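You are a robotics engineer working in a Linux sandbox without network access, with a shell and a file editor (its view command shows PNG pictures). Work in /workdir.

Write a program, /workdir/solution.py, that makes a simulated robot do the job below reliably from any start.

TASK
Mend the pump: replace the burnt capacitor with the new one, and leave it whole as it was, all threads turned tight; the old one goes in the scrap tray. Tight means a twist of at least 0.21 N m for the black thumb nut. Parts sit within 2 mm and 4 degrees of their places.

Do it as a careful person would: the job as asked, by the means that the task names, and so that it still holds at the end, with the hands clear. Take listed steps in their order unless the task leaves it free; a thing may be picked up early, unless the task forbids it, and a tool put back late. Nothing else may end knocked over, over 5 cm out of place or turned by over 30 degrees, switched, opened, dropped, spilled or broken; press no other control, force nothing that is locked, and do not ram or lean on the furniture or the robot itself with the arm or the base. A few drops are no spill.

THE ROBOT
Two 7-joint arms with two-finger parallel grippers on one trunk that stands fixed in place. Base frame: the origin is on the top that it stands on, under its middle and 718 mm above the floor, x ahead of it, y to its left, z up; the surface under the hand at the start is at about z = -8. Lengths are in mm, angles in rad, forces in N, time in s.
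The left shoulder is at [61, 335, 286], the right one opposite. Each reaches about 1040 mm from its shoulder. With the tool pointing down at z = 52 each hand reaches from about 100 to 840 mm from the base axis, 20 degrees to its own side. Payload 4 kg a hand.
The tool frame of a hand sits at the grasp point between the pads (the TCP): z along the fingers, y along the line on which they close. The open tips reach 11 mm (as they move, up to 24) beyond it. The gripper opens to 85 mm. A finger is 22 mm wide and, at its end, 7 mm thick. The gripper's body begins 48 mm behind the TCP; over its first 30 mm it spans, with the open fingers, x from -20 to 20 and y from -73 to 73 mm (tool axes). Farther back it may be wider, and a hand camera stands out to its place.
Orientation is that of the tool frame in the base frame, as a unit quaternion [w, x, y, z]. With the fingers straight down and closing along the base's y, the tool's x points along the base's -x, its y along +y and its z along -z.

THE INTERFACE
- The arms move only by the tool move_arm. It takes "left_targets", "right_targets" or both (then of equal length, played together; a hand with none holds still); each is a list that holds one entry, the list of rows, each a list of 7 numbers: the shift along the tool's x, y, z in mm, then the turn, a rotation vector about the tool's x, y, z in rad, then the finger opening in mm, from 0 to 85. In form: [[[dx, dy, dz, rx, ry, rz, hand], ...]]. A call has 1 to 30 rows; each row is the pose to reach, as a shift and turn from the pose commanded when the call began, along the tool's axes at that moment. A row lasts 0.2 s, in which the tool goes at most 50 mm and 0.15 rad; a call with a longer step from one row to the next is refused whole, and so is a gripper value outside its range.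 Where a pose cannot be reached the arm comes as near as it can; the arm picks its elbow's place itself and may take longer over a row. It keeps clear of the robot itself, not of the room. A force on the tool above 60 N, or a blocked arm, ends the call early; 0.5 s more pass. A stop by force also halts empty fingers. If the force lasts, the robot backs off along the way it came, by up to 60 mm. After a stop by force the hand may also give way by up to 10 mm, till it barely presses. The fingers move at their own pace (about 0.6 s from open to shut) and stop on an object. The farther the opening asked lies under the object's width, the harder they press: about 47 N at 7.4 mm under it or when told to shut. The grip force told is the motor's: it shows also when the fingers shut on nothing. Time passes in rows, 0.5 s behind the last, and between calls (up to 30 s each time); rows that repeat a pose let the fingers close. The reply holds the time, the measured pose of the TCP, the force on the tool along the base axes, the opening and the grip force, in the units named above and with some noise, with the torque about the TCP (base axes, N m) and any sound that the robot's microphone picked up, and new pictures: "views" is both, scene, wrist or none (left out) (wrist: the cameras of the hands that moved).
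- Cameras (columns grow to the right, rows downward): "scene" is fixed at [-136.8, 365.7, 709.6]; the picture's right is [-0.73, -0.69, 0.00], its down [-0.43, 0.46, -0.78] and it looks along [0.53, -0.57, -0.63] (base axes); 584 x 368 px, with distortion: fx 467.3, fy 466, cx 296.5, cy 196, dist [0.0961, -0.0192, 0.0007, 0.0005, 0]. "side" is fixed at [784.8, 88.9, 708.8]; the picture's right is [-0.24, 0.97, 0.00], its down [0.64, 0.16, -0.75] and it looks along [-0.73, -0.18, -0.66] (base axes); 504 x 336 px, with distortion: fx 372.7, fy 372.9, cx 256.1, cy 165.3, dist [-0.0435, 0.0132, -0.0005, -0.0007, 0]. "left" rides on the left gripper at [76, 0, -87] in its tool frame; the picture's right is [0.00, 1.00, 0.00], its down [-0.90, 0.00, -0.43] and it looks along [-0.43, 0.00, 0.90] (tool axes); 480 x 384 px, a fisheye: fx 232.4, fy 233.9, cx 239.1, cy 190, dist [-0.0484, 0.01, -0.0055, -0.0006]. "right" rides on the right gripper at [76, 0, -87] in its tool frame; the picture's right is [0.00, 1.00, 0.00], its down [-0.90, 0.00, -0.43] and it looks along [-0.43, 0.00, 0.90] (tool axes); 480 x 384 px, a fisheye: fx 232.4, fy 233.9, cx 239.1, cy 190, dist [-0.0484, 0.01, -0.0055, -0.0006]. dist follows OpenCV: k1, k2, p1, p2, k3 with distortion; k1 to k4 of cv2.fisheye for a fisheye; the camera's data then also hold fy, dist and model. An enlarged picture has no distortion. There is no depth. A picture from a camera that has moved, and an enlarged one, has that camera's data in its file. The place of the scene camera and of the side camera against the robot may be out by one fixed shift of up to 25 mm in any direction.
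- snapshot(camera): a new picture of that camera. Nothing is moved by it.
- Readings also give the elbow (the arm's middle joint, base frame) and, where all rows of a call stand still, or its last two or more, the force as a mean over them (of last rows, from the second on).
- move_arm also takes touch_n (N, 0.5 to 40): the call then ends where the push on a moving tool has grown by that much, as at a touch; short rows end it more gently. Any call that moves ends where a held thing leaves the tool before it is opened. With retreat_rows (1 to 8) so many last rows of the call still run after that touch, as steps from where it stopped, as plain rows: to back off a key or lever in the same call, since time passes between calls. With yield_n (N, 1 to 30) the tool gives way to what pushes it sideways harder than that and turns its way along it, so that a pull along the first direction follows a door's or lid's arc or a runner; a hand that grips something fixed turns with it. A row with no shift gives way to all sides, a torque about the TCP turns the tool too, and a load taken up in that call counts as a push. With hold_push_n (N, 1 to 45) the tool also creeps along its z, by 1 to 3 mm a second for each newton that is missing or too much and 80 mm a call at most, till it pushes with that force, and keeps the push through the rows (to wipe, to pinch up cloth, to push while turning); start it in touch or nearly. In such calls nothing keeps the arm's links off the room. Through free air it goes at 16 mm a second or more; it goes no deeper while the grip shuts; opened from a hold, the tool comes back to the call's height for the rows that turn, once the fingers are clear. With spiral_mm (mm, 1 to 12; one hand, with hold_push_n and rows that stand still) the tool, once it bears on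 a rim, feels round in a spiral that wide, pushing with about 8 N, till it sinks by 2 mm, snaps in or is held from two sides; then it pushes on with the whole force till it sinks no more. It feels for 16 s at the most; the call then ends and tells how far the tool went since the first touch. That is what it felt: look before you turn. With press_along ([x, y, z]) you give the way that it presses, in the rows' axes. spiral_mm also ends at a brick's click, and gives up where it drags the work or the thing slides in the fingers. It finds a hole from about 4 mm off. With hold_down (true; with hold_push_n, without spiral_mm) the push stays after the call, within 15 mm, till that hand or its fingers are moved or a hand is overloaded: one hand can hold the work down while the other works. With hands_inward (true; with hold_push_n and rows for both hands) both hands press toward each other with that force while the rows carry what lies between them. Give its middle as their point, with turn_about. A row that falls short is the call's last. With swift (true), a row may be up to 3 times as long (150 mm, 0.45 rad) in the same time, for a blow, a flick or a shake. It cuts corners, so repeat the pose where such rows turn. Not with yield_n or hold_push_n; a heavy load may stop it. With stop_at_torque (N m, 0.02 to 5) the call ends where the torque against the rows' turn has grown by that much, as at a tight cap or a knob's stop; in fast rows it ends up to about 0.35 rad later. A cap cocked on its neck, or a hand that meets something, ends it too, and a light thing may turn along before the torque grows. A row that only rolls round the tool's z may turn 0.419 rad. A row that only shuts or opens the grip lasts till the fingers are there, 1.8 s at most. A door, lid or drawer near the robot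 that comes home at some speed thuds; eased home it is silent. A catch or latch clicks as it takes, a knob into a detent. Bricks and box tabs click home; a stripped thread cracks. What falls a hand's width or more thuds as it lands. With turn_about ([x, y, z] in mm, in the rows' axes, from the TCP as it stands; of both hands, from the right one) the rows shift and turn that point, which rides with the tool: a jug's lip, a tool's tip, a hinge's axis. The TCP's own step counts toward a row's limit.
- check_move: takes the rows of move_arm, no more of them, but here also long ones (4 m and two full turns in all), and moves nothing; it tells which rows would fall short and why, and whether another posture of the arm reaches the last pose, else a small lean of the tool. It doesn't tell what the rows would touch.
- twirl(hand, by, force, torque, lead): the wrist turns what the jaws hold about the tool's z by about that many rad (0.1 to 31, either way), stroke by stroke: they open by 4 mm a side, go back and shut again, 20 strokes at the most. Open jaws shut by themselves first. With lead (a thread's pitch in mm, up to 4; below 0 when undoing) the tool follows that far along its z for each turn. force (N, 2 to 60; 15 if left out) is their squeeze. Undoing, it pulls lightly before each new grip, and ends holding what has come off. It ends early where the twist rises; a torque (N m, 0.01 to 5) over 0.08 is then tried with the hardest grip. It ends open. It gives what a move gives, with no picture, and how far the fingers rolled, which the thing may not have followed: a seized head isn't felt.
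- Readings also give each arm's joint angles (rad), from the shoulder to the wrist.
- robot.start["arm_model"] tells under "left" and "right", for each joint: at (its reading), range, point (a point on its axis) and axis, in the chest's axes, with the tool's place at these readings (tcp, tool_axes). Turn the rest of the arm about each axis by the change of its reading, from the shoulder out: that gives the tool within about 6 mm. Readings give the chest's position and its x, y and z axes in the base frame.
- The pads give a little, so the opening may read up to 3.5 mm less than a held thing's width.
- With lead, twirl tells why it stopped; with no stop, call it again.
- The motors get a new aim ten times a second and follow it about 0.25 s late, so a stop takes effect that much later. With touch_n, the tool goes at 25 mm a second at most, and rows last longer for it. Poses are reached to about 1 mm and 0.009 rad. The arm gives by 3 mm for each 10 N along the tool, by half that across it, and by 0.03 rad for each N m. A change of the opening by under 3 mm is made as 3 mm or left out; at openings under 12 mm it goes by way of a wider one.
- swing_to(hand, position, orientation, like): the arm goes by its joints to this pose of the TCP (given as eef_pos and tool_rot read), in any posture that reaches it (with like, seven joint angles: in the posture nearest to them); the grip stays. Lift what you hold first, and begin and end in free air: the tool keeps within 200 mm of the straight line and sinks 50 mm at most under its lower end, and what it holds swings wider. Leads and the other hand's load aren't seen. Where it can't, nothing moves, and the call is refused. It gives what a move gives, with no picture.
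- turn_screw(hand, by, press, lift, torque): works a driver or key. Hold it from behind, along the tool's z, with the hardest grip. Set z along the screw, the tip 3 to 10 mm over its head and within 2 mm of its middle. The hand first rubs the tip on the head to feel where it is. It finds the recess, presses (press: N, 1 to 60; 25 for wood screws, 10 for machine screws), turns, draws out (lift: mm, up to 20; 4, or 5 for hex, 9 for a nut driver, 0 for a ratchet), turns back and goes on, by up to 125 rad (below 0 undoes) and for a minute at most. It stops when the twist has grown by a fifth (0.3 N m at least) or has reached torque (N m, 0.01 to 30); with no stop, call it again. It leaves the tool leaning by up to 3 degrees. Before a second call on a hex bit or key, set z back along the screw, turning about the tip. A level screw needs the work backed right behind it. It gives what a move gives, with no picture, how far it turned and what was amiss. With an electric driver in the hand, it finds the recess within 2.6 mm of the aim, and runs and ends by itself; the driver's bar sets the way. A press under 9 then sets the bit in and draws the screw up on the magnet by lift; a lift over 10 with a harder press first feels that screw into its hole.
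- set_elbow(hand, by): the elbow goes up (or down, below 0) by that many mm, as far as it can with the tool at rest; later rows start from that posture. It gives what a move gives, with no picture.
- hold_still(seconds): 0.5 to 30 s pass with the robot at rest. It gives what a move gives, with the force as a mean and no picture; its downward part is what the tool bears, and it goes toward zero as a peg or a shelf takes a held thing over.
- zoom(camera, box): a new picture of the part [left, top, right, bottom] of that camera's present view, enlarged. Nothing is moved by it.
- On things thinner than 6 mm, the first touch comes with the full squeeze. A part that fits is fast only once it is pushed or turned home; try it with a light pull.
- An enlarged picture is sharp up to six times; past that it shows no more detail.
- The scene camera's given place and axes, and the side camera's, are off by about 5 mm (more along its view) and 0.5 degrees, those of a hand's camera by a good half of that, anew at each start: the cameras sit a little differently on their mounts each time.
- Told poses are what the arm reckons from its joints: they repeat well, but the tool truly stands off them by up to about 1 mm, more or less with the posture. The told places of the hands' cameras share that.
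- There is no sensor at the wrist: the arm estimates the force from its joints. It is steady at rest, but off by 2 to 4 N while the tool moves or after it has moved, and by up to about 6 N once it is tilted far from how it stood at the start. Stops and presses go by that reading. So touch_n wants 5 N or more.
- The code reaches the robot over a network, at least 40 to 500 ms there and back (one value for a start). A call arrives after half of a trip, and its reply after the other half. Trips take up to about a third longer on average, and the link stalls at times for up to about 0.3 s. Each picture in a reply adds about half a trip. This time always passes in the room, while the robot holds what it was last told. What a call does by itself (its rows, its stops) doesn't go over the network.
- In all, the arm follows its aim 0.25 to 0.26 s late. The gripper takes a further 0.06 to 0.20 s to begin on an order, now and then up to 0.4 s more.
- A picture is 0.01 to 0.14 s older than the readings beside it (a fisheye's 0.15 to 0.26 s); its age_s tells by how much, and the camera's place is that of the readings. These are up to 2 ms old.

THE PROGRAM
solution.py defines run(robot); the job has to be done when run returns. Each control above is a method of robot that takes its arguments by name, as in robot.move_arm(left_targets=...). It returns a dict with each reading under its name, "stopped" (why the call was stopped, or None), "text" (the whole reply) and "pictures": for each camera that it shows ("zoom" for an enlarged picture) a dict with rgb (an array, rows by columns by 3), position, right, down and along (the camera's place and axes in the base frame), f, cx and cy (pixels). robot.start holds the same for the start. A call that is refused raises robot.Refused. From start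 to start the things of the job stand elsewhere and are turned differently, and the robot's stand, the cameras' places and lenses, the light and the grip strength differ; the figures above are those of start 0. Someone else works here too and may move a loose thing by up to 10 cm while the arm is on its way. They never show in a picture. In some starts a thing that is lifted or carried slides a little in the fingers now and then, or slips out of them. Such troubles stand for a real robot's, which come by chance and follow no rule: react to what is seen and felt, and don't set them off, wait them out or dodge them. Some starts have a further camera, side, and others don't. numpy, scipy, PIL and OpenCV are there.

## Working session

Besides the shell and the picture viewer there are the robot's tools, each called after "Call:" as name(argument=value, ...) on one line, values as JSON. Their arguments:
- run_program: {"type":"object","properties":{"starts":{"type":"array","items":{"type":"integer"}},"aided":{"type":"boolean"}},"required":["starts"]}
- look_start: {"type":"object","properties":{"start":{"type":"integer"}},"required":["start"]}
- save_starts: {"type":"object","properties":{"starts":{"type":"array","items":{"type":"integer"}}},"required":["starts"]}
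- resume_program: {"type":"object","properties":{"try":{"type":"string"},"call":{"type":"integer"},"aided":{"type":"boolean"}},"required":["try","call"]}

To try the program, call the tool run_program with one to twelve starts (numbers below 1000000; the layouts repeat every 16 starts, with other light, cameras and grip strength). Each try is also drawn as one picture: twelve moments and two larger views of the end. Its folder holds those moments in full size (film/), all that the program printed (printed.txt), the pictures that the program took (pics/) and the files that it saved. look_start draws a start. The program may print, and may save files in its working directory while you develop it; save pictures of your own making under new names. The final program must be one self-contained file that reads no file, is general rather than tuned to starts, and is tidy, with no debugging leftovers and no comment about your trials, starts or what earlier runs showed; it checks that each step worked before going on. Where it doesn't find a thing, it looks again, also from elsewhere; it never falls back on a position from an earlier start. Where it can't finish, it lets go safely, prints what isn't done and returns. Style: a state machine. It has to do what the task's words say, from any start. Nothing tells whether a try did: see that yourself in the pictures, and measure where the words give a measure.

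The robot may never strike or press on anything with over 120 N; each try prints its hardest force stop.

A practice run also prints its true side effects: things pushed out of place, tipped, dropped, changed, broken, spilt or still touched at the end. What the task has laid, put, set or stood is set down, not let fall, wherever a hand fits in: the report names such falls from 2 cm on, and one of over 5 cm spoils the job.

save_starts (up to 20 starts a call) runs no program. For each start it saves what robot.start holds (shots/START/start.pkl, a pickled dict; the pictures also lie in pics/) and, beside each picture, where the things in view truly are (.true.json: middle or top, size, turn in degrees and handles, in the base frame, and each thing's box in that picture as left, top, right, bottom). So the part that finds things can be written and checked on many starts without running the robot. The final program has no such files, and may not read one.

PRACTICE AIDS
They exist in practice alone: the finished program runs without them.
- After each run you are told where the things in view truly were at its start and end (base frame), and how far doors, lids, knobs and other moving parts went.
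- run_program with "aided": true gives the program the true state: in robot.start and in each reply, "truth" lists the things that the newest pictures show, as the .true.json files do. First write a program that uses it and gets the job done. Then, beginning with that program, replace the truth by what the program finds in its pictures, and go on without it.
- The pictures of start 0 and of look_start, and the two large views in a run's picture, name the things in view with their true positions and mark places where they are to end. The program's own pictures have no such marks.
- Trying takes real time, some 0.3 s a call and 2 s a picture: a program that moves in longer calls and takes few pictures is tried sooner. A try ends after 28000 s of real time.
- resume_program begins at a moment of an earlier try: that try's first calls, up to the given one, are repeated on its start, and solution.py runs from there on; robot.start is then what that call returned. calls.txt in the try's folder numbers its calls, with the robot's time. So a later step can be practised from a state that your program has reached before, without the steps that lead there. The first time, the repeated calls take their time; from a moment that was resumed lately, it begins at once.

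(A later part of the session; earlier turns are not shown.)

```bash
cd /workdir && cat src/45_parts.py src/50_see.py
```

```text
# ---------------------------------------------------------------- the parts, in mm at size 1

# The frames of the pump, the cover and the nut coincide when all is assembled: the origin lies where the stud
# leaves the cover, and x points at the pump's brass end. A capacitor's origin lies between its blades, x goes
# from one blade to the other and z points at its top.
PUMP_HEIGHT, STUD_HEIGHT = 183.0, 9.0
COVER_LENGTH, COVER_WIDTH, COVER_HEIGHT, COVER_MIDDLE = 94.6, 56.2, 63.0, -23.6
COVER_SIDES = np.array([COVER_LENGTH, COVER_WIDTH, COVER_HEIGHT])
COVER_CENTRE = np.array([COVER_MIDDLE, 0, -COVER_HEIGHT / 2])
NUT_HEIGHT, NUT_WIDTH, NUT_BORE = 16.6, 28.5, 6.2
NUT_TEETH = 14.8, 13.3, 11.6                         # outer and inner radius, height
NUT_COLLAR = 7.6, 4.1                                # outer and inner radius of the face that it stands on
CAN_LENGTH, CAN_RADIUS = 48.3, 14.8
NUT_FLAT, CAN_FLAT = math.pi / 12, math.pi / 16      # the rolls at which the fingers lie flat on them
BLADE_LENGTH, BLADE_WIDTH, BLADE_GAP = 10.3, 5.8, 11.8
SOCKET, BOARD = np.array([-42.1, 0.0, -57.8]), np.array([-24.0, 0.0, -57.8])
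BOARD_LENGTH, BOARD_WIDTH = 87.5, 49.2
LEAFLET_WIDTH, LEAFLET_LEAN = 402.0, math.radians(30)
SIGN = np.array([(-43.5, 11.77, 0), (-30.9, -11.23, 0), (-56.1, -11.23, 0)])

# Boxes (middle, three half sizes) and cylinders (one end, the other end, radius) that contain each thing.
CAN_SHAPE = [((0, 0, 0), (0, 0, CAN_LENGTH), CAN_RADIUS), ((0, 0, -BLADE_LENGTH), (0, 0, 0), 6)]
SHAPES = {
    "pump": [((-122, 0, -115), (78, 0, -115), 49), ((78, 0, -115), (101, 0, -115), 17),
             ((62, 0, -115), (62, 0, -55), 17), ((-2, 0, -179), (75, 54, 4)), ((-10, 0, -165), (50, 30, 18)),
             ((COVER_MIDDLE, 0, -67), (48, 28, 10))],
    "stud": [((0, 0, -57), (0, 0, STUD_HEIGHT), 3)],
    "cover": [(COVER_CENTRE, COVER_SIDES / 2)],
    "nut": [((0, 0, 0), (0, 0, NUT_HEIGHT), 15)],
    "old": CAN_SHAPE,
    "new": CAN_SHAPE,
    "tray": [((0, 0, 13), (50, 50, 13))],
    "block": [((0, 0, 4), (35, 35, 4)), ((0, 0, 0), (0, 0, 21), 16)],
    "leaflet": [((0, 80, 150), (222, 80, 158))],
}


def solids_of(name, T, size):
    return [rod(*apply(T, np.multiply(part[:2], size)), part[2] * size) if len(part) == 3
            else Solid(T @ pose(np.multiply(part[0], size)), *np.multiply(part[1], size)) for part in SHAPES[name]]


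def balls_of(name, T, size):
    """Balls (x, y, z, radius) that fill the thing."""
    grid = (np.mgrid[-72:25:12, -18:19:12, -55:50:8].reshape(3, -1).T if name == "cover"
            else np.outer(np.arange(-9, 48, 4), Z)) * size
    depth = -np.min([solid.distance(grid) for solid in solids_of(name, np.eye(4), size)], axis=0)
    keep = (depth > 4) & (depth < 16)
    return np.c_[apply(T, grid[keep]), depth[keep]]


def can_points(size):
    """The capacitor's body, from the rim of its foot to the rim of its top."""
    return size * np.vstack([ring(CAN_RADIUS - 0.8), ring(CAN_RADIUS, 1.0), ring(CAN_RADIUS, CAN_LENGTH - 1.8),
                             ring(CAN_RADIUS - 1.35, CAN_LENGTH)])


def reversed_can(T, size):
    return T @ shift(z=CAN_LENGTH * size) @ spin(math.pi * X)


def reversed_nut(T, size):
    return T @ shift(z=NUT_HEIGHT * size) @ spin(math.pi * X)


def tipped(T):
    return T[2, 2] < 0.7


def cover_with(face, size):
    """The pose of a cover that stands on a floor at the origin with that face up."""
    return shift(z=np.abs(face) @ COVER_SIDES / 2 * size) @ inverse(frame(COVER_CENTRE * size, face, np.roll(face, 1)))


def blade_points(size):
    return [size * np.vstack([oblong(x * X + z * Z, 0.9, BLADE_WIDTH) for z in (0, -BLADE_LENGTH)])
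            for x in (-BLADE_GAP / 2, BLADE_GAP / 2)]


def cover_points(size):
    """The cover with its rounded corners, the sign on it and the hole for the stud."""
    top = (oblong(COVER_MIDDLE * X, COVER_LENGTH - 6, COVER_WIDTH - 6)[:, None] + ring(3, n=16)).reshape(-1, 3)
    return [size * np.r_[top, top - COVER_HEIGHT * Z], size * SIGN, size * ring(4.1)]


def slot_points(size):
    """The brass rims of the two slots in the board."""
    return [size * oblong(SOCKET + x * X, 4.5, 9.6) for x in (-BLADE_GAP / 2, BLADE_GAP / 2)]


# ---------------------------------------------------------------- reading pictures

def sample(image, pixels):
    """The picture's values at the pixels, NaN outside it."""
    places = np.reshape(np.float32(pixels), (-1, *np.shape(pixels)[-2:]))
    return cv2.remap(image, places, None, cv2.INTER_LINEAR, borderValue=np.nan).reshape(np.shape(pixels)[:-1])


def shades(view, blur=1.0):
    return np.moveaxis(cv2.GaussianBlur(view.rgb.astype(np.float32), (0, 0), blur), -1, 0)


def lightness(view, blur=1.0):
    return np.log(shades(view, blur).mean(0) + 8)


def darkness(view):
    return -lightness(view)


def whiteness(view):
    return np.log(shades(view, 0.8).min(0) + 40)


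def yellowness(view):
    r, g, b = shades(view)
    return 2 * (np.minimum(r, g) - b) / (np.maximum(r, g) + 20)


def redness(view):
    r, g, b = shades(view, 0.8)
    return 2.5 * (r - g) / (r + g + b + 30)


def brownness(view):
    r, g, b = shades(view, 0.8)
    return 4 * np.minimum(r - b, 2 * (g - b)) / (r + g + b + 30)


def sharpness(view):
    energy = ndimage.gaussian_laplace(whiteness(view), 1.0) ** 2
    return 4 * cv2.GaussianBlur(energy / (energy + 3e-4), (0, 0), 8)


def outlines(mask, least):
    """The outer outlines of the mask's patches that cover at least so many pixels."""
    found = cv2.findContours(mask.astype(np.uint8), cv2.RETR_LIST, cv2.CHAIN_APPROX_SIMPLE)[0]
    return [outline for outline in found if -cv2.contourArea(outline, oriented=True) >= least]


def steps(image, starts, normals, reach, signed=True):
    """Along each normal, the offset and size of the picture's steepest fall (or rise) within reach (pixels)."""
    offsets = np.arange(-reach - 1.0, reach + 1.1, 0.5)
    profile = sample(image, starts[:, None] + offsets[:, None] * normals[:, None])
    fall = np.nan_to_num(profile[:, :-2] - profile[:, 2:])
    fall = fall if signed else np.abs(fall)
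    best = fall[:, 1:-1].argmax(1) + 1
    before, peak, after = (fall[np.arange(len(fall)), best + k] for k in (-1, 0, 1))
    fine = np.clip(0.5 * (after - before) / np.maximum(2 * peak - before - after, 1e-6), -1, 1)
    return offsets[best + 1] + 0.5 * fine, peak


def warning_signs(view):
    """The corners (pixels) of each yellow warning triangle."""
    yellow, (red, _, blue) = yellowness(view), shades(view)
    signs = []
    for outline in (outline for level in (0.66, 0.44, 0.9, 0.28) for outline in outlines(yellow > level, 300)):
        hull = cv2.convexHull(outline)
        corners = cv2.approxPolyDP(hull, 0.06 * cv2.arcLength(hull, True), True)[:, 0].astype(float)
        if len(corners) != 3 or any(np.linalg.norm((sign - corners).mean(0)) < 8 for sign in signs):
            continue
        area = np.linalg.det(corners[1:] - corners[0]) / 2
        if not 0.8 < cv2.contourArea(outline) / abs(area) < 1.35:
            continue
        corners = corners[::int(np.sign(area))]
        for reach in (5, 2):
            sides = []
            for a, b in zip(corners, np.roll(corners, -1, 0)):
                along = a + np.linspace(0.12, 0.88, 30)[:, None] * (b - a)
                normal = np.tile(unit(b - a)[::-1] * [1, -1], (30, 1))
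                edge = along + steps(-blue / np.maximum(red, 1), along, normal, reach)[0][:, None] * normal
                dx, dy, x, y = cv2.fitLine(edge.astype(np.float32), cv2.DIST_HUBER, 0.4, 0.01, 0.001).ravel()
                sides.append([dy, -dx, y * dx - x * dy])
            corners = np.cross(np.roll(sides, 1, 0), sides)
            corners = corners[:, :2] / corners[:, 2:]
        signs.append(corners)
    return signs


def silhouette(view, T, points, count=90):
    """Points of a convex body that lie evenly along its outline in the picture, and the outward normals there."""
    pixels = view.project(apply(T, points))
    hull = cv2.convexHull(pixels.astype(np.float32), returnPoints=False).ravel()
    ahead = np.roll(hull, -1)
    edges = pixels[ahead] - pixels[hull]
    lengths = np.linalg.norm(edges, axis=1) + 1e-9
    ends = np.cumsum(lengths)
    marks = (np.arange(count) + 0.5) / count * ends[-1]
    k = np.searchsorted(ends, marks)
    rest = ((ends[k] - marks) / lengths[k])[:, None]
    return points[hull[k]] * rest + points[ahead[k]] * (1 - rest), unit(edges[k])[:, ::-1] * [1, -1]


def edge_scores(slopes, pixels, normals, signed=True):
    """How plainly (up to 1) the picture has edges with these normals at these pixels, as a mean over the last axis."""
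    dx, dy = (np.nan_to_num(sample(slope, pixels)) for slope in slopes)
    across, along = -dx * normals[:, 0] - dy * normals[:, 1], dy * normals[:, 0] - dx * normals[:, 1]
    plain = (np.maximum(across, 0) if signed else np.abs(across)) - 0.5 * np.abs(along)
    return (np.maximum(plain, 0) / (np.abs(plain) + 0.03)).mean(-1)


def convex_edges(view, T, parts, counts):
    return map(np.vstack, zip(*(silhouette(view, T, part, count) for part, count in zip(parts, counts))))


def board_edges(view, T, size, slots=True):
    parts = [size * oblong(BOARD, BOARD_LENGTH, BOARD_WIDTH), *slot_points(size) * slots]
    points, normals = convex_edges(view, T, parts, (90, 90, 90))
    return points, np.r_[normals[:90], -normals[90:]]


def can_edges(view, T, size):
    body, height = can_points(size), apply(inverse(T), view.pose[:3, 3])[2]
    ends = [body[:40]] * int(height < -5) + [body[-40:]] * int(height > CAN_LENGTH * size + 5)
    return convex_edges(view, T, [body, *ends], (90, 40))


def cover_edges(view, T, size):
    height = apply(inverse(T), view.pose[:3, 3])[2]
    return convex_edges(view, T, cover_points(size), (120, 45, 25) if height > 12 else (120,))


def nut_edges(view, T, size):
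    """Both ends of the near teeth; from the side also their ridges, else the whole face that is turned to the camera."""
    camera = apply(inverse(T), view.pose[:3, 3])
    if camera[2] > NUT_HEIGHT / 2:
        height, depth, rings = NUT_HEIGHT, -NUT_TEETH[2], [size * ring(NUT_BORE / 2, NUT_HEIGHT)]
    else:
        height, depth, rings = NUT_HEIGHT - NUT_TEETH[2], NUT_TEETH[2], [size * ring(radius) for radius in NUT_COLLAR]
    slant = abs(unit(camera - height * Z)[2])
    corners = size * np.stack([ring(NUT_TEETH[0], height, 24)[::2], ring(NUT_TEETH[1], height, 24)[1::2]], 1).reshape(-1, 3)
    sides = np.repeat(np.roll(corners, -1, 0) - corners, 3, 0)
    face = np.repeat(corners, 3, 0) + sides * np.tile([0.22, 0.5, 0.78], 24)[:, None]
    near = (np.cross(sides, Z) * unit(camera - face)).sum(1) > 0.5
    shown = near | (slant > 0.2)
    tips = corners[::2][(corners[::2, :2] @ unit(camera[:2]) > 5) & (slant < 0.6)]
    ridges = np.linspace(tips, tips + depth * size * Z, 20)[2:-2].reshape(-1, 3)
    points = np.r_[face[shown], face[near] + depth * size * Z, ridges]
    sides = np.r_[sides[shown], sides[near], np.broadcast_to(Z, ridges.shape)]
    normals = unit(view.project(apply(T, points + 0.1 * sides)) - view.project(apply(T, points)))[:, ::-1] * [1, -1]
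    return map(np.vstack, zip((points, normals), *(silhouette(view, T, part, 30) for part in rings if slant > 0.2)))


# For each thing: its edges in a view (points, and normals in the picture), the quality in which they show,
# whether the normals always point to the darker side, and by how many pixels they may be off.
EDGES = {
    "socket": (board_edges, whiteness, True, 2),
    "board": (functools.partial(board_edges, slots=False), whiteness, True, 2),
    "cover": (cover_edges, whiteness, False, 1),
    "nut": (nut_edges, lambda view: 1.5 * lightness(view, 1.3), False, 1),
    "new": (can_edges, whiteness, False, 1),
    "old": (can_edges, lightness, False, 1),
}


class EdgeFit:
    """Moves a thing from the pose T until its edges lie on those in the views.

    spread says how far it may be off along and about the axes of the pivot, or else its own."""

    def __init__(self, name, views, T, size, spread, pivot=None):
        self.edges, quality, self.signed, self.tolerance = EDGES[name]
        self.views, self.size, self.spread = views, size, np.array(spread, float)
        self.pivot = T if pivot is None else pivot
        self.offset = inverse(self.pivot) @ T
        self.cameras, self.images = [view.pose for view in views], [quality(view) for view in views]
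        self.slopes = [np.gradient(cv2.GaussianBlur(image, (0, 0), 1.2))[::-1] for image in self.images]
        self.scales = [view.focal[0] / np.linalg.norm((T - view.pose)[:3, 3]) for view in views]

    def pose(self, x):
        return nudged(self.pivot, x[:6] * self.spread) @ self.offset

    def pixels(self, x, k, points):
        """Each view but the first may also be out of place by a millimetre or two."""
        play = 1.5 * x[3 + 3 * k:6 + 3 * k] * bool(k)
        return self.views[k].project(apply(self.pose(x), points) + play, self.cameras[k])

    def matches(self, x, k, reach, slack):
        """The edge points in view k, their normals, where they belong and how surely."""
        points, normals = self.edges(self.views[k], self.pose(x), self.size)
        pixels = self.pixels(x, k, points)
        if reach:
            offsets, falls = steps(self.images[k], pixels, normals, reach, self.signed)
            return points, normals, pixels + offsets[:, None] * normals, np.clip(falls / 0.05, 0, 1)
        slack *= self.scales[k]
        shifts = np.mgrid[-slack:slack:2, -slack:slack:2].reshape(2, -1).T
        scores = edge_scores(self.slopes[k], pixels + shifts[:, None], normals, self.signed)
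        return points, normals, pixels + shifts[scores.argmax()], np.ones(len(points))

    def settle(self, start, slack):
        x = np.r_[start, np.zeros(3 * len(self.views) - 3)]
        for reach in (None, 8, 5, 3, 2, 2):
            points, *rest = zip(*(self.matches(x, k, reach, slack) for k in range(len(self.views))))
            normals, wanted, weights = map(np.concatenate, rest)

            def misses(x):
                return ((np.vstack([self.pixels(x, *each) for each in enumerate(points)]) - wanted) * normals).sum(1)

            J = (np.array([misses(x + d) for d in np.eye(len(x)) * 1e-4]) - misses(x)).T * 1e4
            for _ in range(4):
                miss = misses(x)
                w = 0.1 * weights / (1 + (miss / (0.3 * reach)) ** 2) if reach else 0.1 * weights
                x = x - np.linalg.solve(J.T @ (J * w[:, None]) + np.eye(len(x)), J.T @ (w * miss) + x * bool(reach))
        return float(np.mean(np.exp(-(misses(x) / self.tolerance) ** 2) * weights)), tuple(x[:6])

    def best(self, slack):
        """The pose, which may look slack mm off at first, and how much of the edges was found (0 to 1)."""
        found, x = self.settle(np.zeros(6), slack)
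        starts = qmc.Halton(6, scramble=False)
        for count, width in ((30, 1.7), (12, 0.8), (8, 0.3)):
            found, x = max((found, x), *(self.settle(x + width * (2 * start - 1), slack) for start in starts.random(count)))
        return self.pose(np.array(x)), found


def sign_near(view, T, size):
    """The corners, in the order of SIGN, of the warning sign that looks most like that of a cover at T, or None."""
    expected = view.project(apply(T, SIGN * size))
    signs = [np.roll(corners, k, 0) for corners in warning_signs(view) for k in range(3)]
    return min(signs, key=lambda corners: np.linalg.norm(corners - expected), default=None)


def fit_sign(view, corners, T, size, spread):
    """The cover's pose near T that puts its warning sign on these corners, and the miss in pixels."""
    def misses(x):
        return np.r_[(view.project(apply(nudged(T, x * spread), SIGN * size)) - corners).ravel(), 0.4 * x]

    step = least_squares(misses, np.zeros(6)).x
    return nudged(T, step * spread), np.linalg.norm(misses(step))


def level_cover(view, height, size, doubt):
    """The pose of a cover in view that stands upright with its top near this height, or None."""
    slopes = np.gradient(lightness(view, 2.5))[::-1]
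    top = size * oblong(COVER_MIDDLE * X, COVER_LENGTH, COVER_WIDTH)
    best, cover = 0.2, None
    for corners in (np.roll(corners, k, 0) for corners in warning_signs(view) for k in range(3)):
        places = view.at_height(corners, height)
        T = upright(places.mean(0), bearing(places[1] - places[2])) @ pose(-SIGN.mean(0) * size)
        T, miss = fit_sign(view, corners, T, size, np.array([30, 30, doubt, 0.004, 0.004, 0.5]))
        points, normals = silhouette(view, T, top)
        score = edge_scores(slopes, view.project(apply(T, points)), normals, signed=False)
        if miss < 3 and score > best:
            best, cover = score, T
    return cover


def right_way_up(view, T, size, likely):
    """Of the cover's four poses that fill the same box as T, one that has its sign where the view allows;
    of these the nearest to the likely pose."""
    def agreement(cover):
        spots = apply(cover, (0.6 * SIGN + 0.4 * SIGN.mean(0)) * size)
        in_view = unit(view.pose[:3, 3] - spots[0]) @ cover[:3, 2] > 0.2
        return in_view * (1 if np.any(sample(yellowness(view), view.project(spots)) > 0.44) else -1), -gap(cover, likely)[1]

    centre = pose(COVER_CENTRE * size)
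    return max((T @ centre @ spin(math.pi * axis) @ inverse(centre) for axis in (0 * X, Z, X, Y)), key=agreement)


def is_grey(view, T, size):
    """Whether the view has little colour where a cover at T would be."""
    inside = COVER_CENTRE + np.mgrid[-2:3, -2:3, -2:3].reshape(3, -1).T * COVER_SIDES / 5
    colours = shades(view)
    return np.nanmedian(sample(np.ptp(colours, axis=0) / (colours.max(0) + 20), view.project(apply(T, inside * size)))) < 0.25


def calibrate(eye, sights, cover, size):
    """Finds the camera's true mount, the cover's pose and its size from (view, sign corners) pairs.

    The arm's own errors shift a whole picture, so the sign's shape counts for more than its place."""
    scales = np.array([3, 3, 3, 0.005, 0.005, 0.005])

    def misses(x):
        eye.correction = x[5:] * scales
        sign = apply(upright(x[:3], x[3]), SIGN * x[4])
        off = np.array([view.project(sign) - corners for view, corners in sights])
        common = off.mean(1, keepdims=True)
        return np.r_[(off - common).ravel() / 0.3, common.ravel() / 1.5, x[5:], (x[4] - size) / 0.02]

    x = least_squares(misses, np.r_[cover[:3, 3], bearing(cover[:3, 0]), size, np.zeros(6)], loss="soft_l1").x
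    return upright(x[:3], x[3]), x[4], np.median(np.abs(misses(x)))


def shows_collar(view, nut, size):
    points, normals = silhouette(view, nut, size * ring(NUT_COLLAR[0]))
    return edge_scores(np.gradient(lightness(view, 1.3))[::-1], view.project(apply(nut, points)), normals, False) > 0.3


def fit_blades(views, T, size):
    """The capacitor's pose, rolled so that its blades lie on edges, and how plain those are (0 to 1).

    The blades mirror their surroundings, so an edge counts whichever side of it is the brighter."""
    rolls, shifts = np.radians(np.arange(-90, 90)), np.mgrid[-3:3.1:0.75, -3:3.1:0.75].reshape(2, -1).T
    scores = np.zeros(len(rolls))
    for view in views:
        body = EdgeFit("new", [view], T, size, [2, 2, 2, 0.01, 0.01, 1e-4]).best(3)[0]
        slopes = np.gradient(lightness(view, 1.0))[::-1]
        for i, roll in enumerate(rolls):
            rolled = body @ spin(roll * Z)
            points, normals = convex_edges(view, rolled, blade_points(size), (40, 40))
            scores[i] += edge_scores(slopes, view.project(apply(rolled, points)) + shifts[:, None], normals, False).max()
    scores = ndimage.gaussian_filter1d(scores / len(views), 1.0, mode="wrap")
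    return T @ spin(rolls[scores.argmax()] * Z), scores.max()
```

```bash
cd /workdir && cat src/55_find.py src/70_bench.py
```

```text
# ---------------------------------------------------------------- searching wide pictures

# What each thing shows from above: the quality by which a patch of it stands out; that patch's middle, its height
# over the floor, its length and width, and how much of that oblong it fills; the radius of a close look; and
# whether the thing's z axis then lies level.
Look = collections.namedtuple("Look", "quality middle height length width fill radius lies", defaults=[False])
LOOKS = {
    "cover": Look(yellowness, SIGN.mean(0), COVER_HEIGHT, 23, 20, 0.55, 50),
    "cover on its side": Look(whiteness, COVER_CENTRE, COVER_WIDTH, COVER_LENGTH, COVER_HEIGHT, 0.84, 75, True),
    "cover on its end": Look(whiteness, COVER_CENTRE, COVER_LENGTH, COVER_HEIGHT, COVER_WIDTH, 0.84, 75, True),
    "pump": Look(whiteness, BOARD, PUMP_HEIGHT + BOARD[2], BOARD_LENGTH, BOARD_WIDTH, 0.84, 60),
    "nut": Look(darkness, NUT_HEIGHT * Z, NUT_HEIGHT, NUT_BORE, NUT_BORE, 0.84, 30),
    "nut on edge": Look(sharpness, 12 * Z, 12, 36, 28, 0.8, 30),
    "new": Look(whiteness, 23 * Z, CAN_RADIUS, 52, 30, 0.84, 45, True),
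    "old": Look(brownness, 23 * Z, CAN_RADIUS, 52, 30, 0.84, 45, True),
    "tray": Look(redness, 21 * Z, 21, 102, 92, 0.84, 130),
    "block": Look(brownness, 9 * Z, 9, 66, 66, 0.84, 60),
}


def look_of(name, T):
    return LOOKS["cover on its side" if name == "cover" and tipped(T) else name]


def patches(view, look, height, size):
    """The patches (x, y, yaw) with that look that stand out of the picture, once for each level that shows them."""
    image, found = look.quality(view), []
    for level in np.arange(*np.percentile(image, [20, 99.99]), 0.04):
        for outline in outlines(image > level, 12):
            points = np.float32(view.at_height(outline[:, 0], height)[:, :2])
            middle, sides, angle = cv2.minAreaRect(points)
            if (np.abs(np.log(np.sort(sides) / (look.width, look.length) / size + 1e-9)).max() < 0.22
                    and abs(cv2.contourArea(points) / np.prod(sides) - look.fill) <= 0.16):
                found.append((*middle, math.radians(angle + 90 * (sides[1] > sides[0]))))
    return np.reshape(found, (-1, 3))


def candidates(votes, height, radius):
    """Groups each view's patches into poses, and tells how plain each is; those that views agree on count most."""
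    weights = np.concatenate([[(np.linalg.norm(own[:, :2] - vote[:2], axis=1) < 0.8 * radius).sum() ** -0.5 for vote in own]
                              for own in votes])
    votes, found = np.vstack(votes), []
    while weights.any() and len(found) < 8:
        near = (np.linalg.norm(votes[:, None, :2] - votes[:, :2], axis=-1) < radius) * weights
        group = near[near.sum(1).argmax()]
        yaw = np.angle(np.exp(4j * votes[:, 2]) @ group) / 4
        yaw += math.pi / 2 * (np.cos(2 * (votes[:, 2] - yaw)) @ group < 0)
        found.append((upright([*group @ votes[:, :2] / group.sum(), height], yaw), group.sum()))
        weights = weights * (group == 0)
    return found


def landmarks(views):
    """Places in space that two of the views show alike."""
    sift, seen, places = cv2.SIFT_create(contrastThreshold=0.03), [], [np.zeros((0, 3))]
    for view in views:
        keys, looks = sift.detectAndCompute(cv2.cvtColor(view.rgb, cv2.COLOR_RGB2GRAY), None)
        if len(keys) > 1:
            seen.append((view.pose[:3, 3], view.rays([key.pt for key in keys]), looks))
    for (a, a_rays, a_looks), (b, b_rays, b_looks) in itertools.combinations(seen, 2):
        pairs = [(m.queryIdx, m.trainIdx) for m, n in cv2.BFMatcher().knnMatch(a_looks, b_looks, k=2)
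                 if m.distance < 0.85 * n.distance]
        i, k = np.reshape(pairs, (-1, 2)).astype(int).T
        u, v = a_rays[i], b_rays[k]
        normal = np.cross(u, v)
        square = (normal ** 2).sum(1) + 1e-9
        s, t = ((np.cross(b - a, w) * normal).sum(1) / square for w in (v, u))
        p, q = a + s[:, None] * u, b + t[:, None] * v
        places.append((p + q)[(square > 0.02) & (np.minimum(s, t) > 120) & (np.linalg.norm(p - q, axis=1) < 9)] / 2)
    return np.vstack(places)


def find_leaflet(points, table, pump):
    """The pose of the middle of the leaflet's foot (z runs up its face) if enough of the points lie on it, or None.

    It leans back and faces the pump."""
    points = points[np.unique(points // 12, axis=0, return_index=True)[1]]
    most, leaflet = 12, None
    for yaw in np.radians(np.arange(0, 360, 2)) if len(points) else ():
        T = upright((*pump[:2], table), yaw)
        along, depth, height = apply(inverse(T), points).T
        foot = depth - height * math.tan(LEAFLET_LEAN)
        near = (np.abs(foot[:, None] - foot) < 9) & (np.abs(along[:, None] - along) < 0.7 * LEAFLET_WIDTH)
        near &= (foot > 50) & (np.abs(along) < LEAFLET_WIDTH)
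        group = near[near.sum(1).argmax()]
        if group.sum() > most:
            middle = np.percentile(along[group], [2, 98]).mean()
            most, leaflet = group.sum(), T @ shift(middle, foot[group].mean()) @ spin(-LEAFLET_LEAN * X)
    return leaflet


# ---------------------------------------------------------------- finding, taking and putting things

ROLLS = np.arange(12) * math.pi / 6
CANS = ("old", "new")
PLAIN, PLAIN_BLADES = 0.45, 0.35        # how much of a thing's edges has to be found


def lying(middle, yaw):
    """The pose of a capacitor that lies with its middle there."""
    return frame(middle, heading(yaw), Z) @ shift(z=-LOOKS["new"].middle[2])


class Bench:
    """Knows where the things are, and how the hands look at them, take them and put them down."""

    def __init__(self, robot):
        self.rig = Rig(robot)
        self.main, self.helper = self.rig.arms
        self.size = 1.0
        self.places, self.fitted = {}, {"nut", "cover", "old"}
        self.views, self.misses = [arm.eye.first for arm in self.rig.arms], []

    # -- where things are

    @property
    def socket(self):
        return self.places["pump"] @ pose(SOCKET * self.size)

    @property
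    def deck(self):
        """The middle of the pump's flat top, which is the cover's or the board."""
        return apply(self.places["pump"], BOARD * self.size * (1, 1, "cover" not in self.fitted))

    @property
    def tray_floor(self):
        return self.places["tray"] @ shift(z=3)

    def middle(self, name, T=None):
        T = self.places[name] if T is None else T
        return apply(T, look_of(name, T).middle * self.size)

    def note(self, name, T):
        self.places[name] = T
        self.rig.solids[name] = solids_of(name, T, 1.0 if name in ("tray", "block", "leaflet") else self.size)

    def note_pump(self, T):
        for name in ("pump", "stud", *self.fitted):
            self.note(name, self.socket if name in CANS else T)

    def note_seen(self, name, T):
        if name == "pump" or name in self.fitted:
            self.note_pump(T)
        else:
            self.note(name, T)

    def note_fall(self, name, T):
        """Notes a thing that left the hand at T as lying on the table below."""
        foot = np.array([*T[:2, 3], self.rig.table])
        if name in self.fitted:
            self.note_pump(self.places["pump"])
        elif name in CANS:
            self.note(name, lying(foot + CAN_RADIUS * self.size * Z, 0))
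        else:
            self.note(name, upright(foot + COVER_HEIGHT * self.size * (name == "cover") * Z, bearing(T[:3, 0])))

    # -- looking

    def rests(self, arm):
        return arm.ranked([downward(arm.berth, yaw) for yaw in ROLLS], 85)

    def rest(self, arm):
        """Takes the arm out of the other's way."""
        rests = self.rests(arm)
        if gap(arm.pose, rests[0])[0] > 30:
            arm.travel(rests)

    def stances(self, point, heights, ahead=0.0):
        """Tool poses from which the camera sees the point, and what each costs."""
        poses, costs = [], []
        for yaw, height in itertools.product(ROLLS, heights):
            for lean in (0 * X, 0.35 * X, -0.35 * X, 0.35 * Y, -0.35 * Y, 0.7 * X, -0.7 * X, 0.7 * Y, -0.7 * Y):
                poses.append(downward(point, yaw) @ spin(lean) @ shift(x=-ahead, z=-height))
                costs.append(20 * np.linalg.norm(lean) + 0.08 * (height - heights[0]))
        poses = np.array(poses)
        sights = (poses @ self.main.eye.mount)[:, :3, 3] - point
        marks = point + sights[:, None] * np.linspace(0.25, 1, 10)[:, None]
        free = np.min([self.rig.distance(marks, (*CANS, "nut", "stud"))] + [s.distance(marks) for s in MAST], (0, 2))
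        return poses, costs + 2 * np.clip(20 - free, 0, 35)

    def face(self, arm, point, heights=(70, 130, 200), ahead=15.0):
        """Brings the hand to where its camera sees the point."""
        poses, costs = self.stances(point, heights, ahead)
        self.rest(arm.other)
        arm.travel(arm.ranked(poses, 85, costs, back=0), None if arm.holds else 85)

    def peer(self, arm, point, T, ahead, height):
        """The same for a hand that is to stay turned as in T; the point comes to lie ahead of the fingers."""
        poses = [pose(point, T[:3, :3]) @ shift(x=-ahead, z=-height - more) for more in (0, 40, 80)]
        self.rest(arm.other)
        try:
            arm.travel(arm.ranked(poses, arm.width, np.array([0, 8, 16]), back=0))
        except Barred:
            self.face(arm, point, (height, height + 60), ahead)

    def looker(self, point):
        """The hand that is best placed to look at the point."""
        poses, costs = self.stances(point, (70, 130, 200))
        return max(self.rig.arms, key=lambda arm: (arm.rate(poses, 85) - costs).max())

    def fit(self, name, views, T, spread, slack, pivot=None):
        return EdgeFit(name, views, T, self.size, spread, pivot).best(slack)

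    def sightings(self, name, views, height=None):
        """Poses that the thing may have, by the oblongs in the views that nothing known hides; the likeliest first."""
        look, height = LOOKS[name], self.middle(name)[2] if height is None else height
        ignore = self.rig.solids if height > self.rig.table + 100 else (name, "tray", "block", "nut", *CANS)
        votes = []
        for view in views:
            own = patches(view, look, height, self.size)
            rays = np.linspace(own * (1, 1, 0) + height * Z, view.pose[:3, 3], 40)
            votes.append(own[self.rig.distance(rays, ignore).min(0) > -6])
        found = []
        for T, weight in candidates(votes, height, 0.35 * look.radius):
            misses = sum(name == what and np.linalg.norm(T[:3, 3] - lead) < 20 for what, lead in self.misses)
            yaw = bearing(T[:3, 0]) + math.pi * (T[:3, 0] @ self.places.get(name, T)[:3, 0] < 0)
            if weight > 1.5 and -10 < self.rig.trunk_distance(T[None, :3, 3]) < 700:
                T = frame(T[:3, 3], heading(yaw), Z) if look.lies else upright(T[:3, 3], yaw)
                found.append((weight * 0.5 ** misses, T @ pose(-look.middle * self.size)))
        return [T for _, T in sorted(found, key=lambda sighting: -sighting[0])]

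    def fit_nut(self, view, T, sway):
        """Fits a loose nut that is tilted as in T, give or take the sway, with either face turned to the camera."""
        near, far = (self.fit("nut", [view], end, [6, 6, 2 + 10 * sway, sway, sway, 0.2], 10, pose(T[:3, 3]))
                     for end in view.nearest_first(T, reversed_nut(T, self.size)))
        return near if shows_collar(view, near[0], self.size) and near[1] > far[1] - 0.12 else far

    def recognise_nut(self, view, T, foot):
        """If it has fallen, it may lean on something or stand on its edge."""
        for sway, plain in ((0.01, PLAIN), (0.2, PLAIN + 0.05)):
            nut, found = self.fit_nut(view, T, sway)
            if found > plain:
                return nut
        poses = [frame(foot + NUT_WIDTH / 2 * self.size * Z, heading(yaw), Z) @ spin(NUT_FLAT * Z) @ shift(z=-10)
                 for yaw in np.arange(24) * math.pi / 12]
        fits = [EdgeFit("nut", [view], T, self.size, [6, 6, 1, 0.01, 0.01, 0.1], pose(foot)) for T in poses]
        nut, found = self.fit_nut(view, max(fits, key=lambda fit: fit.settle(np.zeros(6), 12)).best(12)[0], 0.1)
        return nut if found > PLAIN + 0.1 else None

    def right_way_round(self, view, can):
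        """A capacitor's blades show plainly at its near end, unless something stands in front; at the far end, less."""
        ends = view.nearest_first(can, reversed_can(can, self.size))
        if self.rig.distance(np.linspace(apply(ends[0], -BLADE_LENGTH * Z), view.pose[:3, 3], 50), CANS).min() < 0:
            return can
        near, far = (fit_blades([view], end, self.size)[1] for end in ends)
        return ends[0 if 2 * near - far > 0.48 else 1]

    def recognise_cover(self, view, T, foot):
        """If it has fallen, it may lean on something or lie on any of its faces."""
        if tipped(T):
            yaw = bearing(T[:3, np.abs(T[2, :3]).argmin()])
            poses = [upright(foot, yaw + more) @ cover_with(face, self.size) for more in (0, math.pi / 2) for face in (X, Y, Z)]
            spread, centre = [6, 6, 1, 0.01, 0.01, 0.1], pose(self.middle("cover", T))
            cover, found = max((self.fit("cover", [view], each, spread, 10, centre) for each in poses), key=lambda fit: fit[1])
        else:
            cover = level_cover(view, T[2, 3], self.size, 1.5)
            if cover is not None or "cover" in self.fitted:
                return cover
            cover, found = T, 0
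        if found < PLAIN + 0.1:
            cover, found = self.fit("cover", [view], cover, [6, 6, 6, 0.1, 0.1, 0.1], 10)
        return right_way_up(view, cover, self.size, T) if found > PLAIN and is_grey(view, cover, self.size) else None

    def recognise(self, name, view, T):
        """The true pose of a thing that the view is to show near T, or None if it does not."""
        middle = self.middle(name, T)
        foot = np.r_[middle[:2], self.deck[2] if middle[2] > self.deck[2] - 10 else self.rig.table]
        if name == "cover":
            return self.recognise_cover(view, T, foot)
        if name == "pump":
            T, found = self.fit("board" if self.fitted else "socket", [view], T, [6, 6, 0.3, 1e-4, 1e-4, 0.06], 8)
        elif name == "nut":
            return self.recognise_nut(view, T, foot)
        elif name in CANS:
            T = lying(foot + (CAN_RADIUS * self.size + 1) * Z, bearing(T[:3, 2]))
            for _ in range(2):
                T, found = self.fit(name, [view], frame(T[:3, 3], T[:3, 2], Z), [3, 6, 6, 0.2, 0.12, 1e-4], 10)
            T = self.right_way_round(view, T)
        else:
            return next((seen for seen in self.sightings(name, [view]) if gap(seen, T)[0] < 130), None)
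        return T if found > PLAIN else None

    def see(self, arm, name):
        """Notes just where the thing is, looking from where the hand is."""
        T = self.places[name]
        T = self.recognise(name, arm.eye.zoom(self.middle(name), look_of(name, T).radius), T)
        if T is None:
            raise Missing(name)
        self.note_seen(name, T)

    def see_cover(self, arm, T):
        """Looks at the cover with the hand turned as in T."""
        self.peer(arm, self.middle("cover"), T, 35 if arm.holds else 18, 75)
        self.see(arm, "cover")

    def see_board(self, arm, T):
        """The same for the open pump."""
        self.peer(arm, self.middle("pump"), T, 35, 135)
        self.see(arm, "pump")

    def leads(self, name, views):
        """The likeliest sightings of a thing; a loose one may lie on the table or on top of the pump."""
        if name == "pump" or name in self.fitted:
            return self.sightings(name, views)[:3]
        found = []
        for look in (look for look in LOOKS if look.startswith(name)):
            low, high = (self.sightings(look, views, floor + LOOKS[look].height * self.size)
                         for floor in (self.rig.table, self.deck[2]))
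            found += [T for T in high if np.linalg.norm(T[:2, 3] - self.deck[:2]) < 60][:1] + low[:3]
        return found

    def search(self, name):
        """Looks for the thing in ever wider rings round where it was, and more closely at what may be it."""
        if name == "pump" or name in self.fitted:
            name = "cover" if "cover" in self.fitted else "pump"
        last, views, tried = self.middle(name), [], []
        for spot in (last, *(last + ring(80, n=4)), self.deck, *(last + ring(180, n=7)), None):
            if spot is None:
                views += self.views
            else:
                with contextlib.suppress(Barred):
                    arm = self.looker(spot)
                    self.face(arm, spot, (160, 240, 320), 40)
                    views.append(arm.eye.zoom(spot, 100 if name == "nut" else 140))
            for T in self.leads(name, views) if views else ():
                point = self.middle(name, T)
                if all(np.linalg.norm(point - lead) > 15 for lead in tried):
                    tried.append(point)
                    with contextlib.suppress(Barred):
                        arm = self.looker(point)
                        self.face(arm, point)
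                        T = self.recognise(name, arm.eye.zoom(point, look_of(name, T).radius + 5), T)
                        if T is not None:
                            return self.note_seen(name, T)
        raise Missing(name)

    # -- taking and putting

    def hold(self, arm, name, grasp):
        arm.holds, arm.grasp, arm.held_width = name, grasp, arm.width
        arm.load = balls_of(name, grasp, self.size)
        self.rig.solids.pop(name, None)

    def reach(self, arm, T, opening, back=50.0):
        """The open hand goes to the pose; it feels its way over the last stretch."""
        arm.travel(T @ shift(z=-back), opening, within=0.7)
        if arm.meets(T) and gap(arm.pose, T)[0] > 6:
            raise Trouble(f"the {arm.name} hand met something on its way in")

    def take(self, arm, name, width, squeeze=85.0):
        """Shuts the hand on the thing, which has to be about that wide."""
        arm.grip(width - squeeze)
        if not (arm.squeezes and abs(arm.width - width) < 4.5):
            raise Trouble(f"the {arm.name} hand has no proper hold of the {name}")
        self.hold(arm, name, inverse(arm.pose) @ self.places[name])

    def check_grasp(self, arm, views=()):
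        """Looks how the load sits in the hand, also in the given views of it; tells whether it was plain to see."""
        roll, radius = {"nut": (0.2, 30), "cover": (0.02, 60)}.get(arm.holds, (0.05 * abs(arm.grasp[0, 2]) + 1e-4, 45))
        views = [arm.eye.zoom(apply(arm.pose, arm.load[:, :3].mean(0)), radius).within(arm.pose), *views]

        def fit(grasp, slide):
            return self.fit(arm.holds, views, grasp, [slide, 1.5, slide, 0.04, 0.04 * slide, roll], 7, np.eye(4))

        grasp, found = fit(arm.grasp, 3)
        swings = [shift(z=8) @ spin(angle * Y) @ shift(z=-8) for angle in (-0.5, -0.17, 0.17, 0.5)]
        others = [fit(move @ arm.grasp, 4) for move in (*swings, pose(-12 * arm.pose[2, :3]))]
        slid, plainer = fit(max(others, key=lambda result: result[1] * (gap(result[0], arm.grasp)[0] < 25))[0], 2)
        if plainer > found + 0.03:
            grasp, found = slid, plainer
        if found > PLAIN - 0.05:
            self.hold(arm, arm.holds, grasp)
        return found > PLAIN - 0.05

    def check_slide(self, arm):
        """The same for a grasp that is known well: the look counts only if it shows that the load has slid."""
        known = arm.grasp
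        self.check_grasp(arm)
        distance, angle = gap(known, arm.grasp)
        if distance < 1.5 and angle < 0.04:
            self.hold(arm, arm.holds, known)

    def let_go(self, arm, spread=12.0):
        """Opens the hand and notes where its load stays."""
        self.note(arm.holds, arm.pose @ arm.grasp)
        arm.holds, arm.load = None, ()
        arm.grip(arm.width + spread)

    def free_spots(self, arm, near, count=80):
        """The free places on the table that suit the arm best, and what each costs."""
        spots = np.array([(*(near[:2] + offset), self.rig.table)
                          for offset in np.mgrid[-390:391:30, -390:391:30].reshape(2, -1).T])
        spots = spots[self.rig.inland(spots) > -10]
        room = np.minimum(self.rig.distance(spots + 15 * Z), self.rig.trunk_distance(spots + 50 * Z))
        costs = 0.04 * np.linalg.norm(spots - near, axis=1) + 0.3 * np.clip(90 - room, 0, None) + self.rig.brink(spots)
        costs += 0.2 * np.clip(190 - self.rig.distance(spots, set(self.rig.solids) - {"new"}), 0, None)
        costs -= arm.rate([downward(spot + 40 * Z, 0) for spot in spots], 0, self.rig.solids, 0).clip(-25)
        best = np.argsort(costs)[:count]
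        return spots[best], costs[best]

    def upside(self, arm):
        """The roll that turns a lying capacitor's held side up."""
        return inverse(frame((0, 0, 0), Z, -arm.grasp[2, :3]))

    def lower(self, arm, poses, leeway=8.0):
        """Sets the load down where the first of the tool poses with a free way puts it, and lets go once it stands."""
        T = shift(z=-45) @ arm.travel(shift(z=45) @ poses)
        if arm.meets(shift(z=leeway) @ T):
            raise Trouble(f"something is in the way of the {arm.holds}")
        if not arm.feel(shift(z=-leeway - 2) @ T):
            raise Trouble(f"the {arm.holds} finds nothing to stand on")
        self.let_go(arm)
        arm.rise(50)

    def stands(self, arm):
        """Poses of the load, on a floor at the origin, in which it can be let go; and what each costs."""
        uprightness = -arm.grasp[2, 2]
        if arm.holds in CANS and uprightness > 0.7:
            return leaning_cans(self.size)
        if arm.holds in CANS:
            T = lying(CAN_RADIUS * self.size * Z, 0) @ self.upside(arm)
        elif arm.holds == "cover":
            T = cover_with(next(face for face in (Z, X, -X, Y, -Y, -Z) if face @ arm.grasp[2, :3] < -0.55), self.size)
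        elif -0.9 < uprightness < 0.4:
            T = frame(NUT_WIDTH / 2 * self.size * Z, X, Z) @ self.upside(arm)
        else:
            T = np.eye(4) if uprightness > 0 else reversed_nut(np.eye(4), self.size)
        return np.array([spin(yaw * Z) @ T for yaw in ROLLS]), np.zeros(len(ROLLS))

    def park(self, arm, leeway=8.0):
        """Sets the load down on a free spot near the pump; the nut or a tipped cover with room for its best grasp."""
        (spots, spot_costs), (stands, costs) = self.free_spots(arm, self.places["pump"][:3, 3]), self.stands(arm)
        spots, costs = np.array([pose(spot) for spot in spots])[:, None], np.add.outer(spot_costs, costs).ravel()
        if arm.holds == "nut" or (arm.holds == "cover" and tipped(stands[0])):
            choice, opening = (loose_nut_grasps, 42) if arm.holds == "nut" else (tipped_cover_grasps, 80)
            grasps = [poses[costs.argmin()] for poses, costs in (choice(T, self.size) for T in stands)]
            costs -= self.main.emptied().rate(spots @ grasps, opening, ("table",)).clip(-100) / 2
        poses = arm.ranked(spots @ stands @ inverse(arm.grasp), arm.width + 25, costs, ("table",), other=True)
        self.lower(arm, poses[::3], leeway)

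    def back_off(self, arm):
        """Draws the hand out from among the things, a loaded one upward, and then away from the robot."""
        if not arm.holds and arm.squeezes:
            arm.grip(arm.width + 12)
        for _ in range(4):
            if arm.gaps(arm.joints, arm.width)[0] < 15:
                arm.play(line(arm.aim, shift(z=25) @ arm.aim if arm.holds else arm.aim @ shift(z=-25), 5))
        for _ in range(3):
            poses = [pose(20 * way) @ arm.aim for way in (0 * X, X, -X, Y, -Y, Z)]
            best = arm.clearance(arm.chain.solve(poses, arm.joints)[0], arm.width).clip(None, 10).round().argmax()
            if best:
                arm.play(line(arm.aim, poses[best], 5))
```

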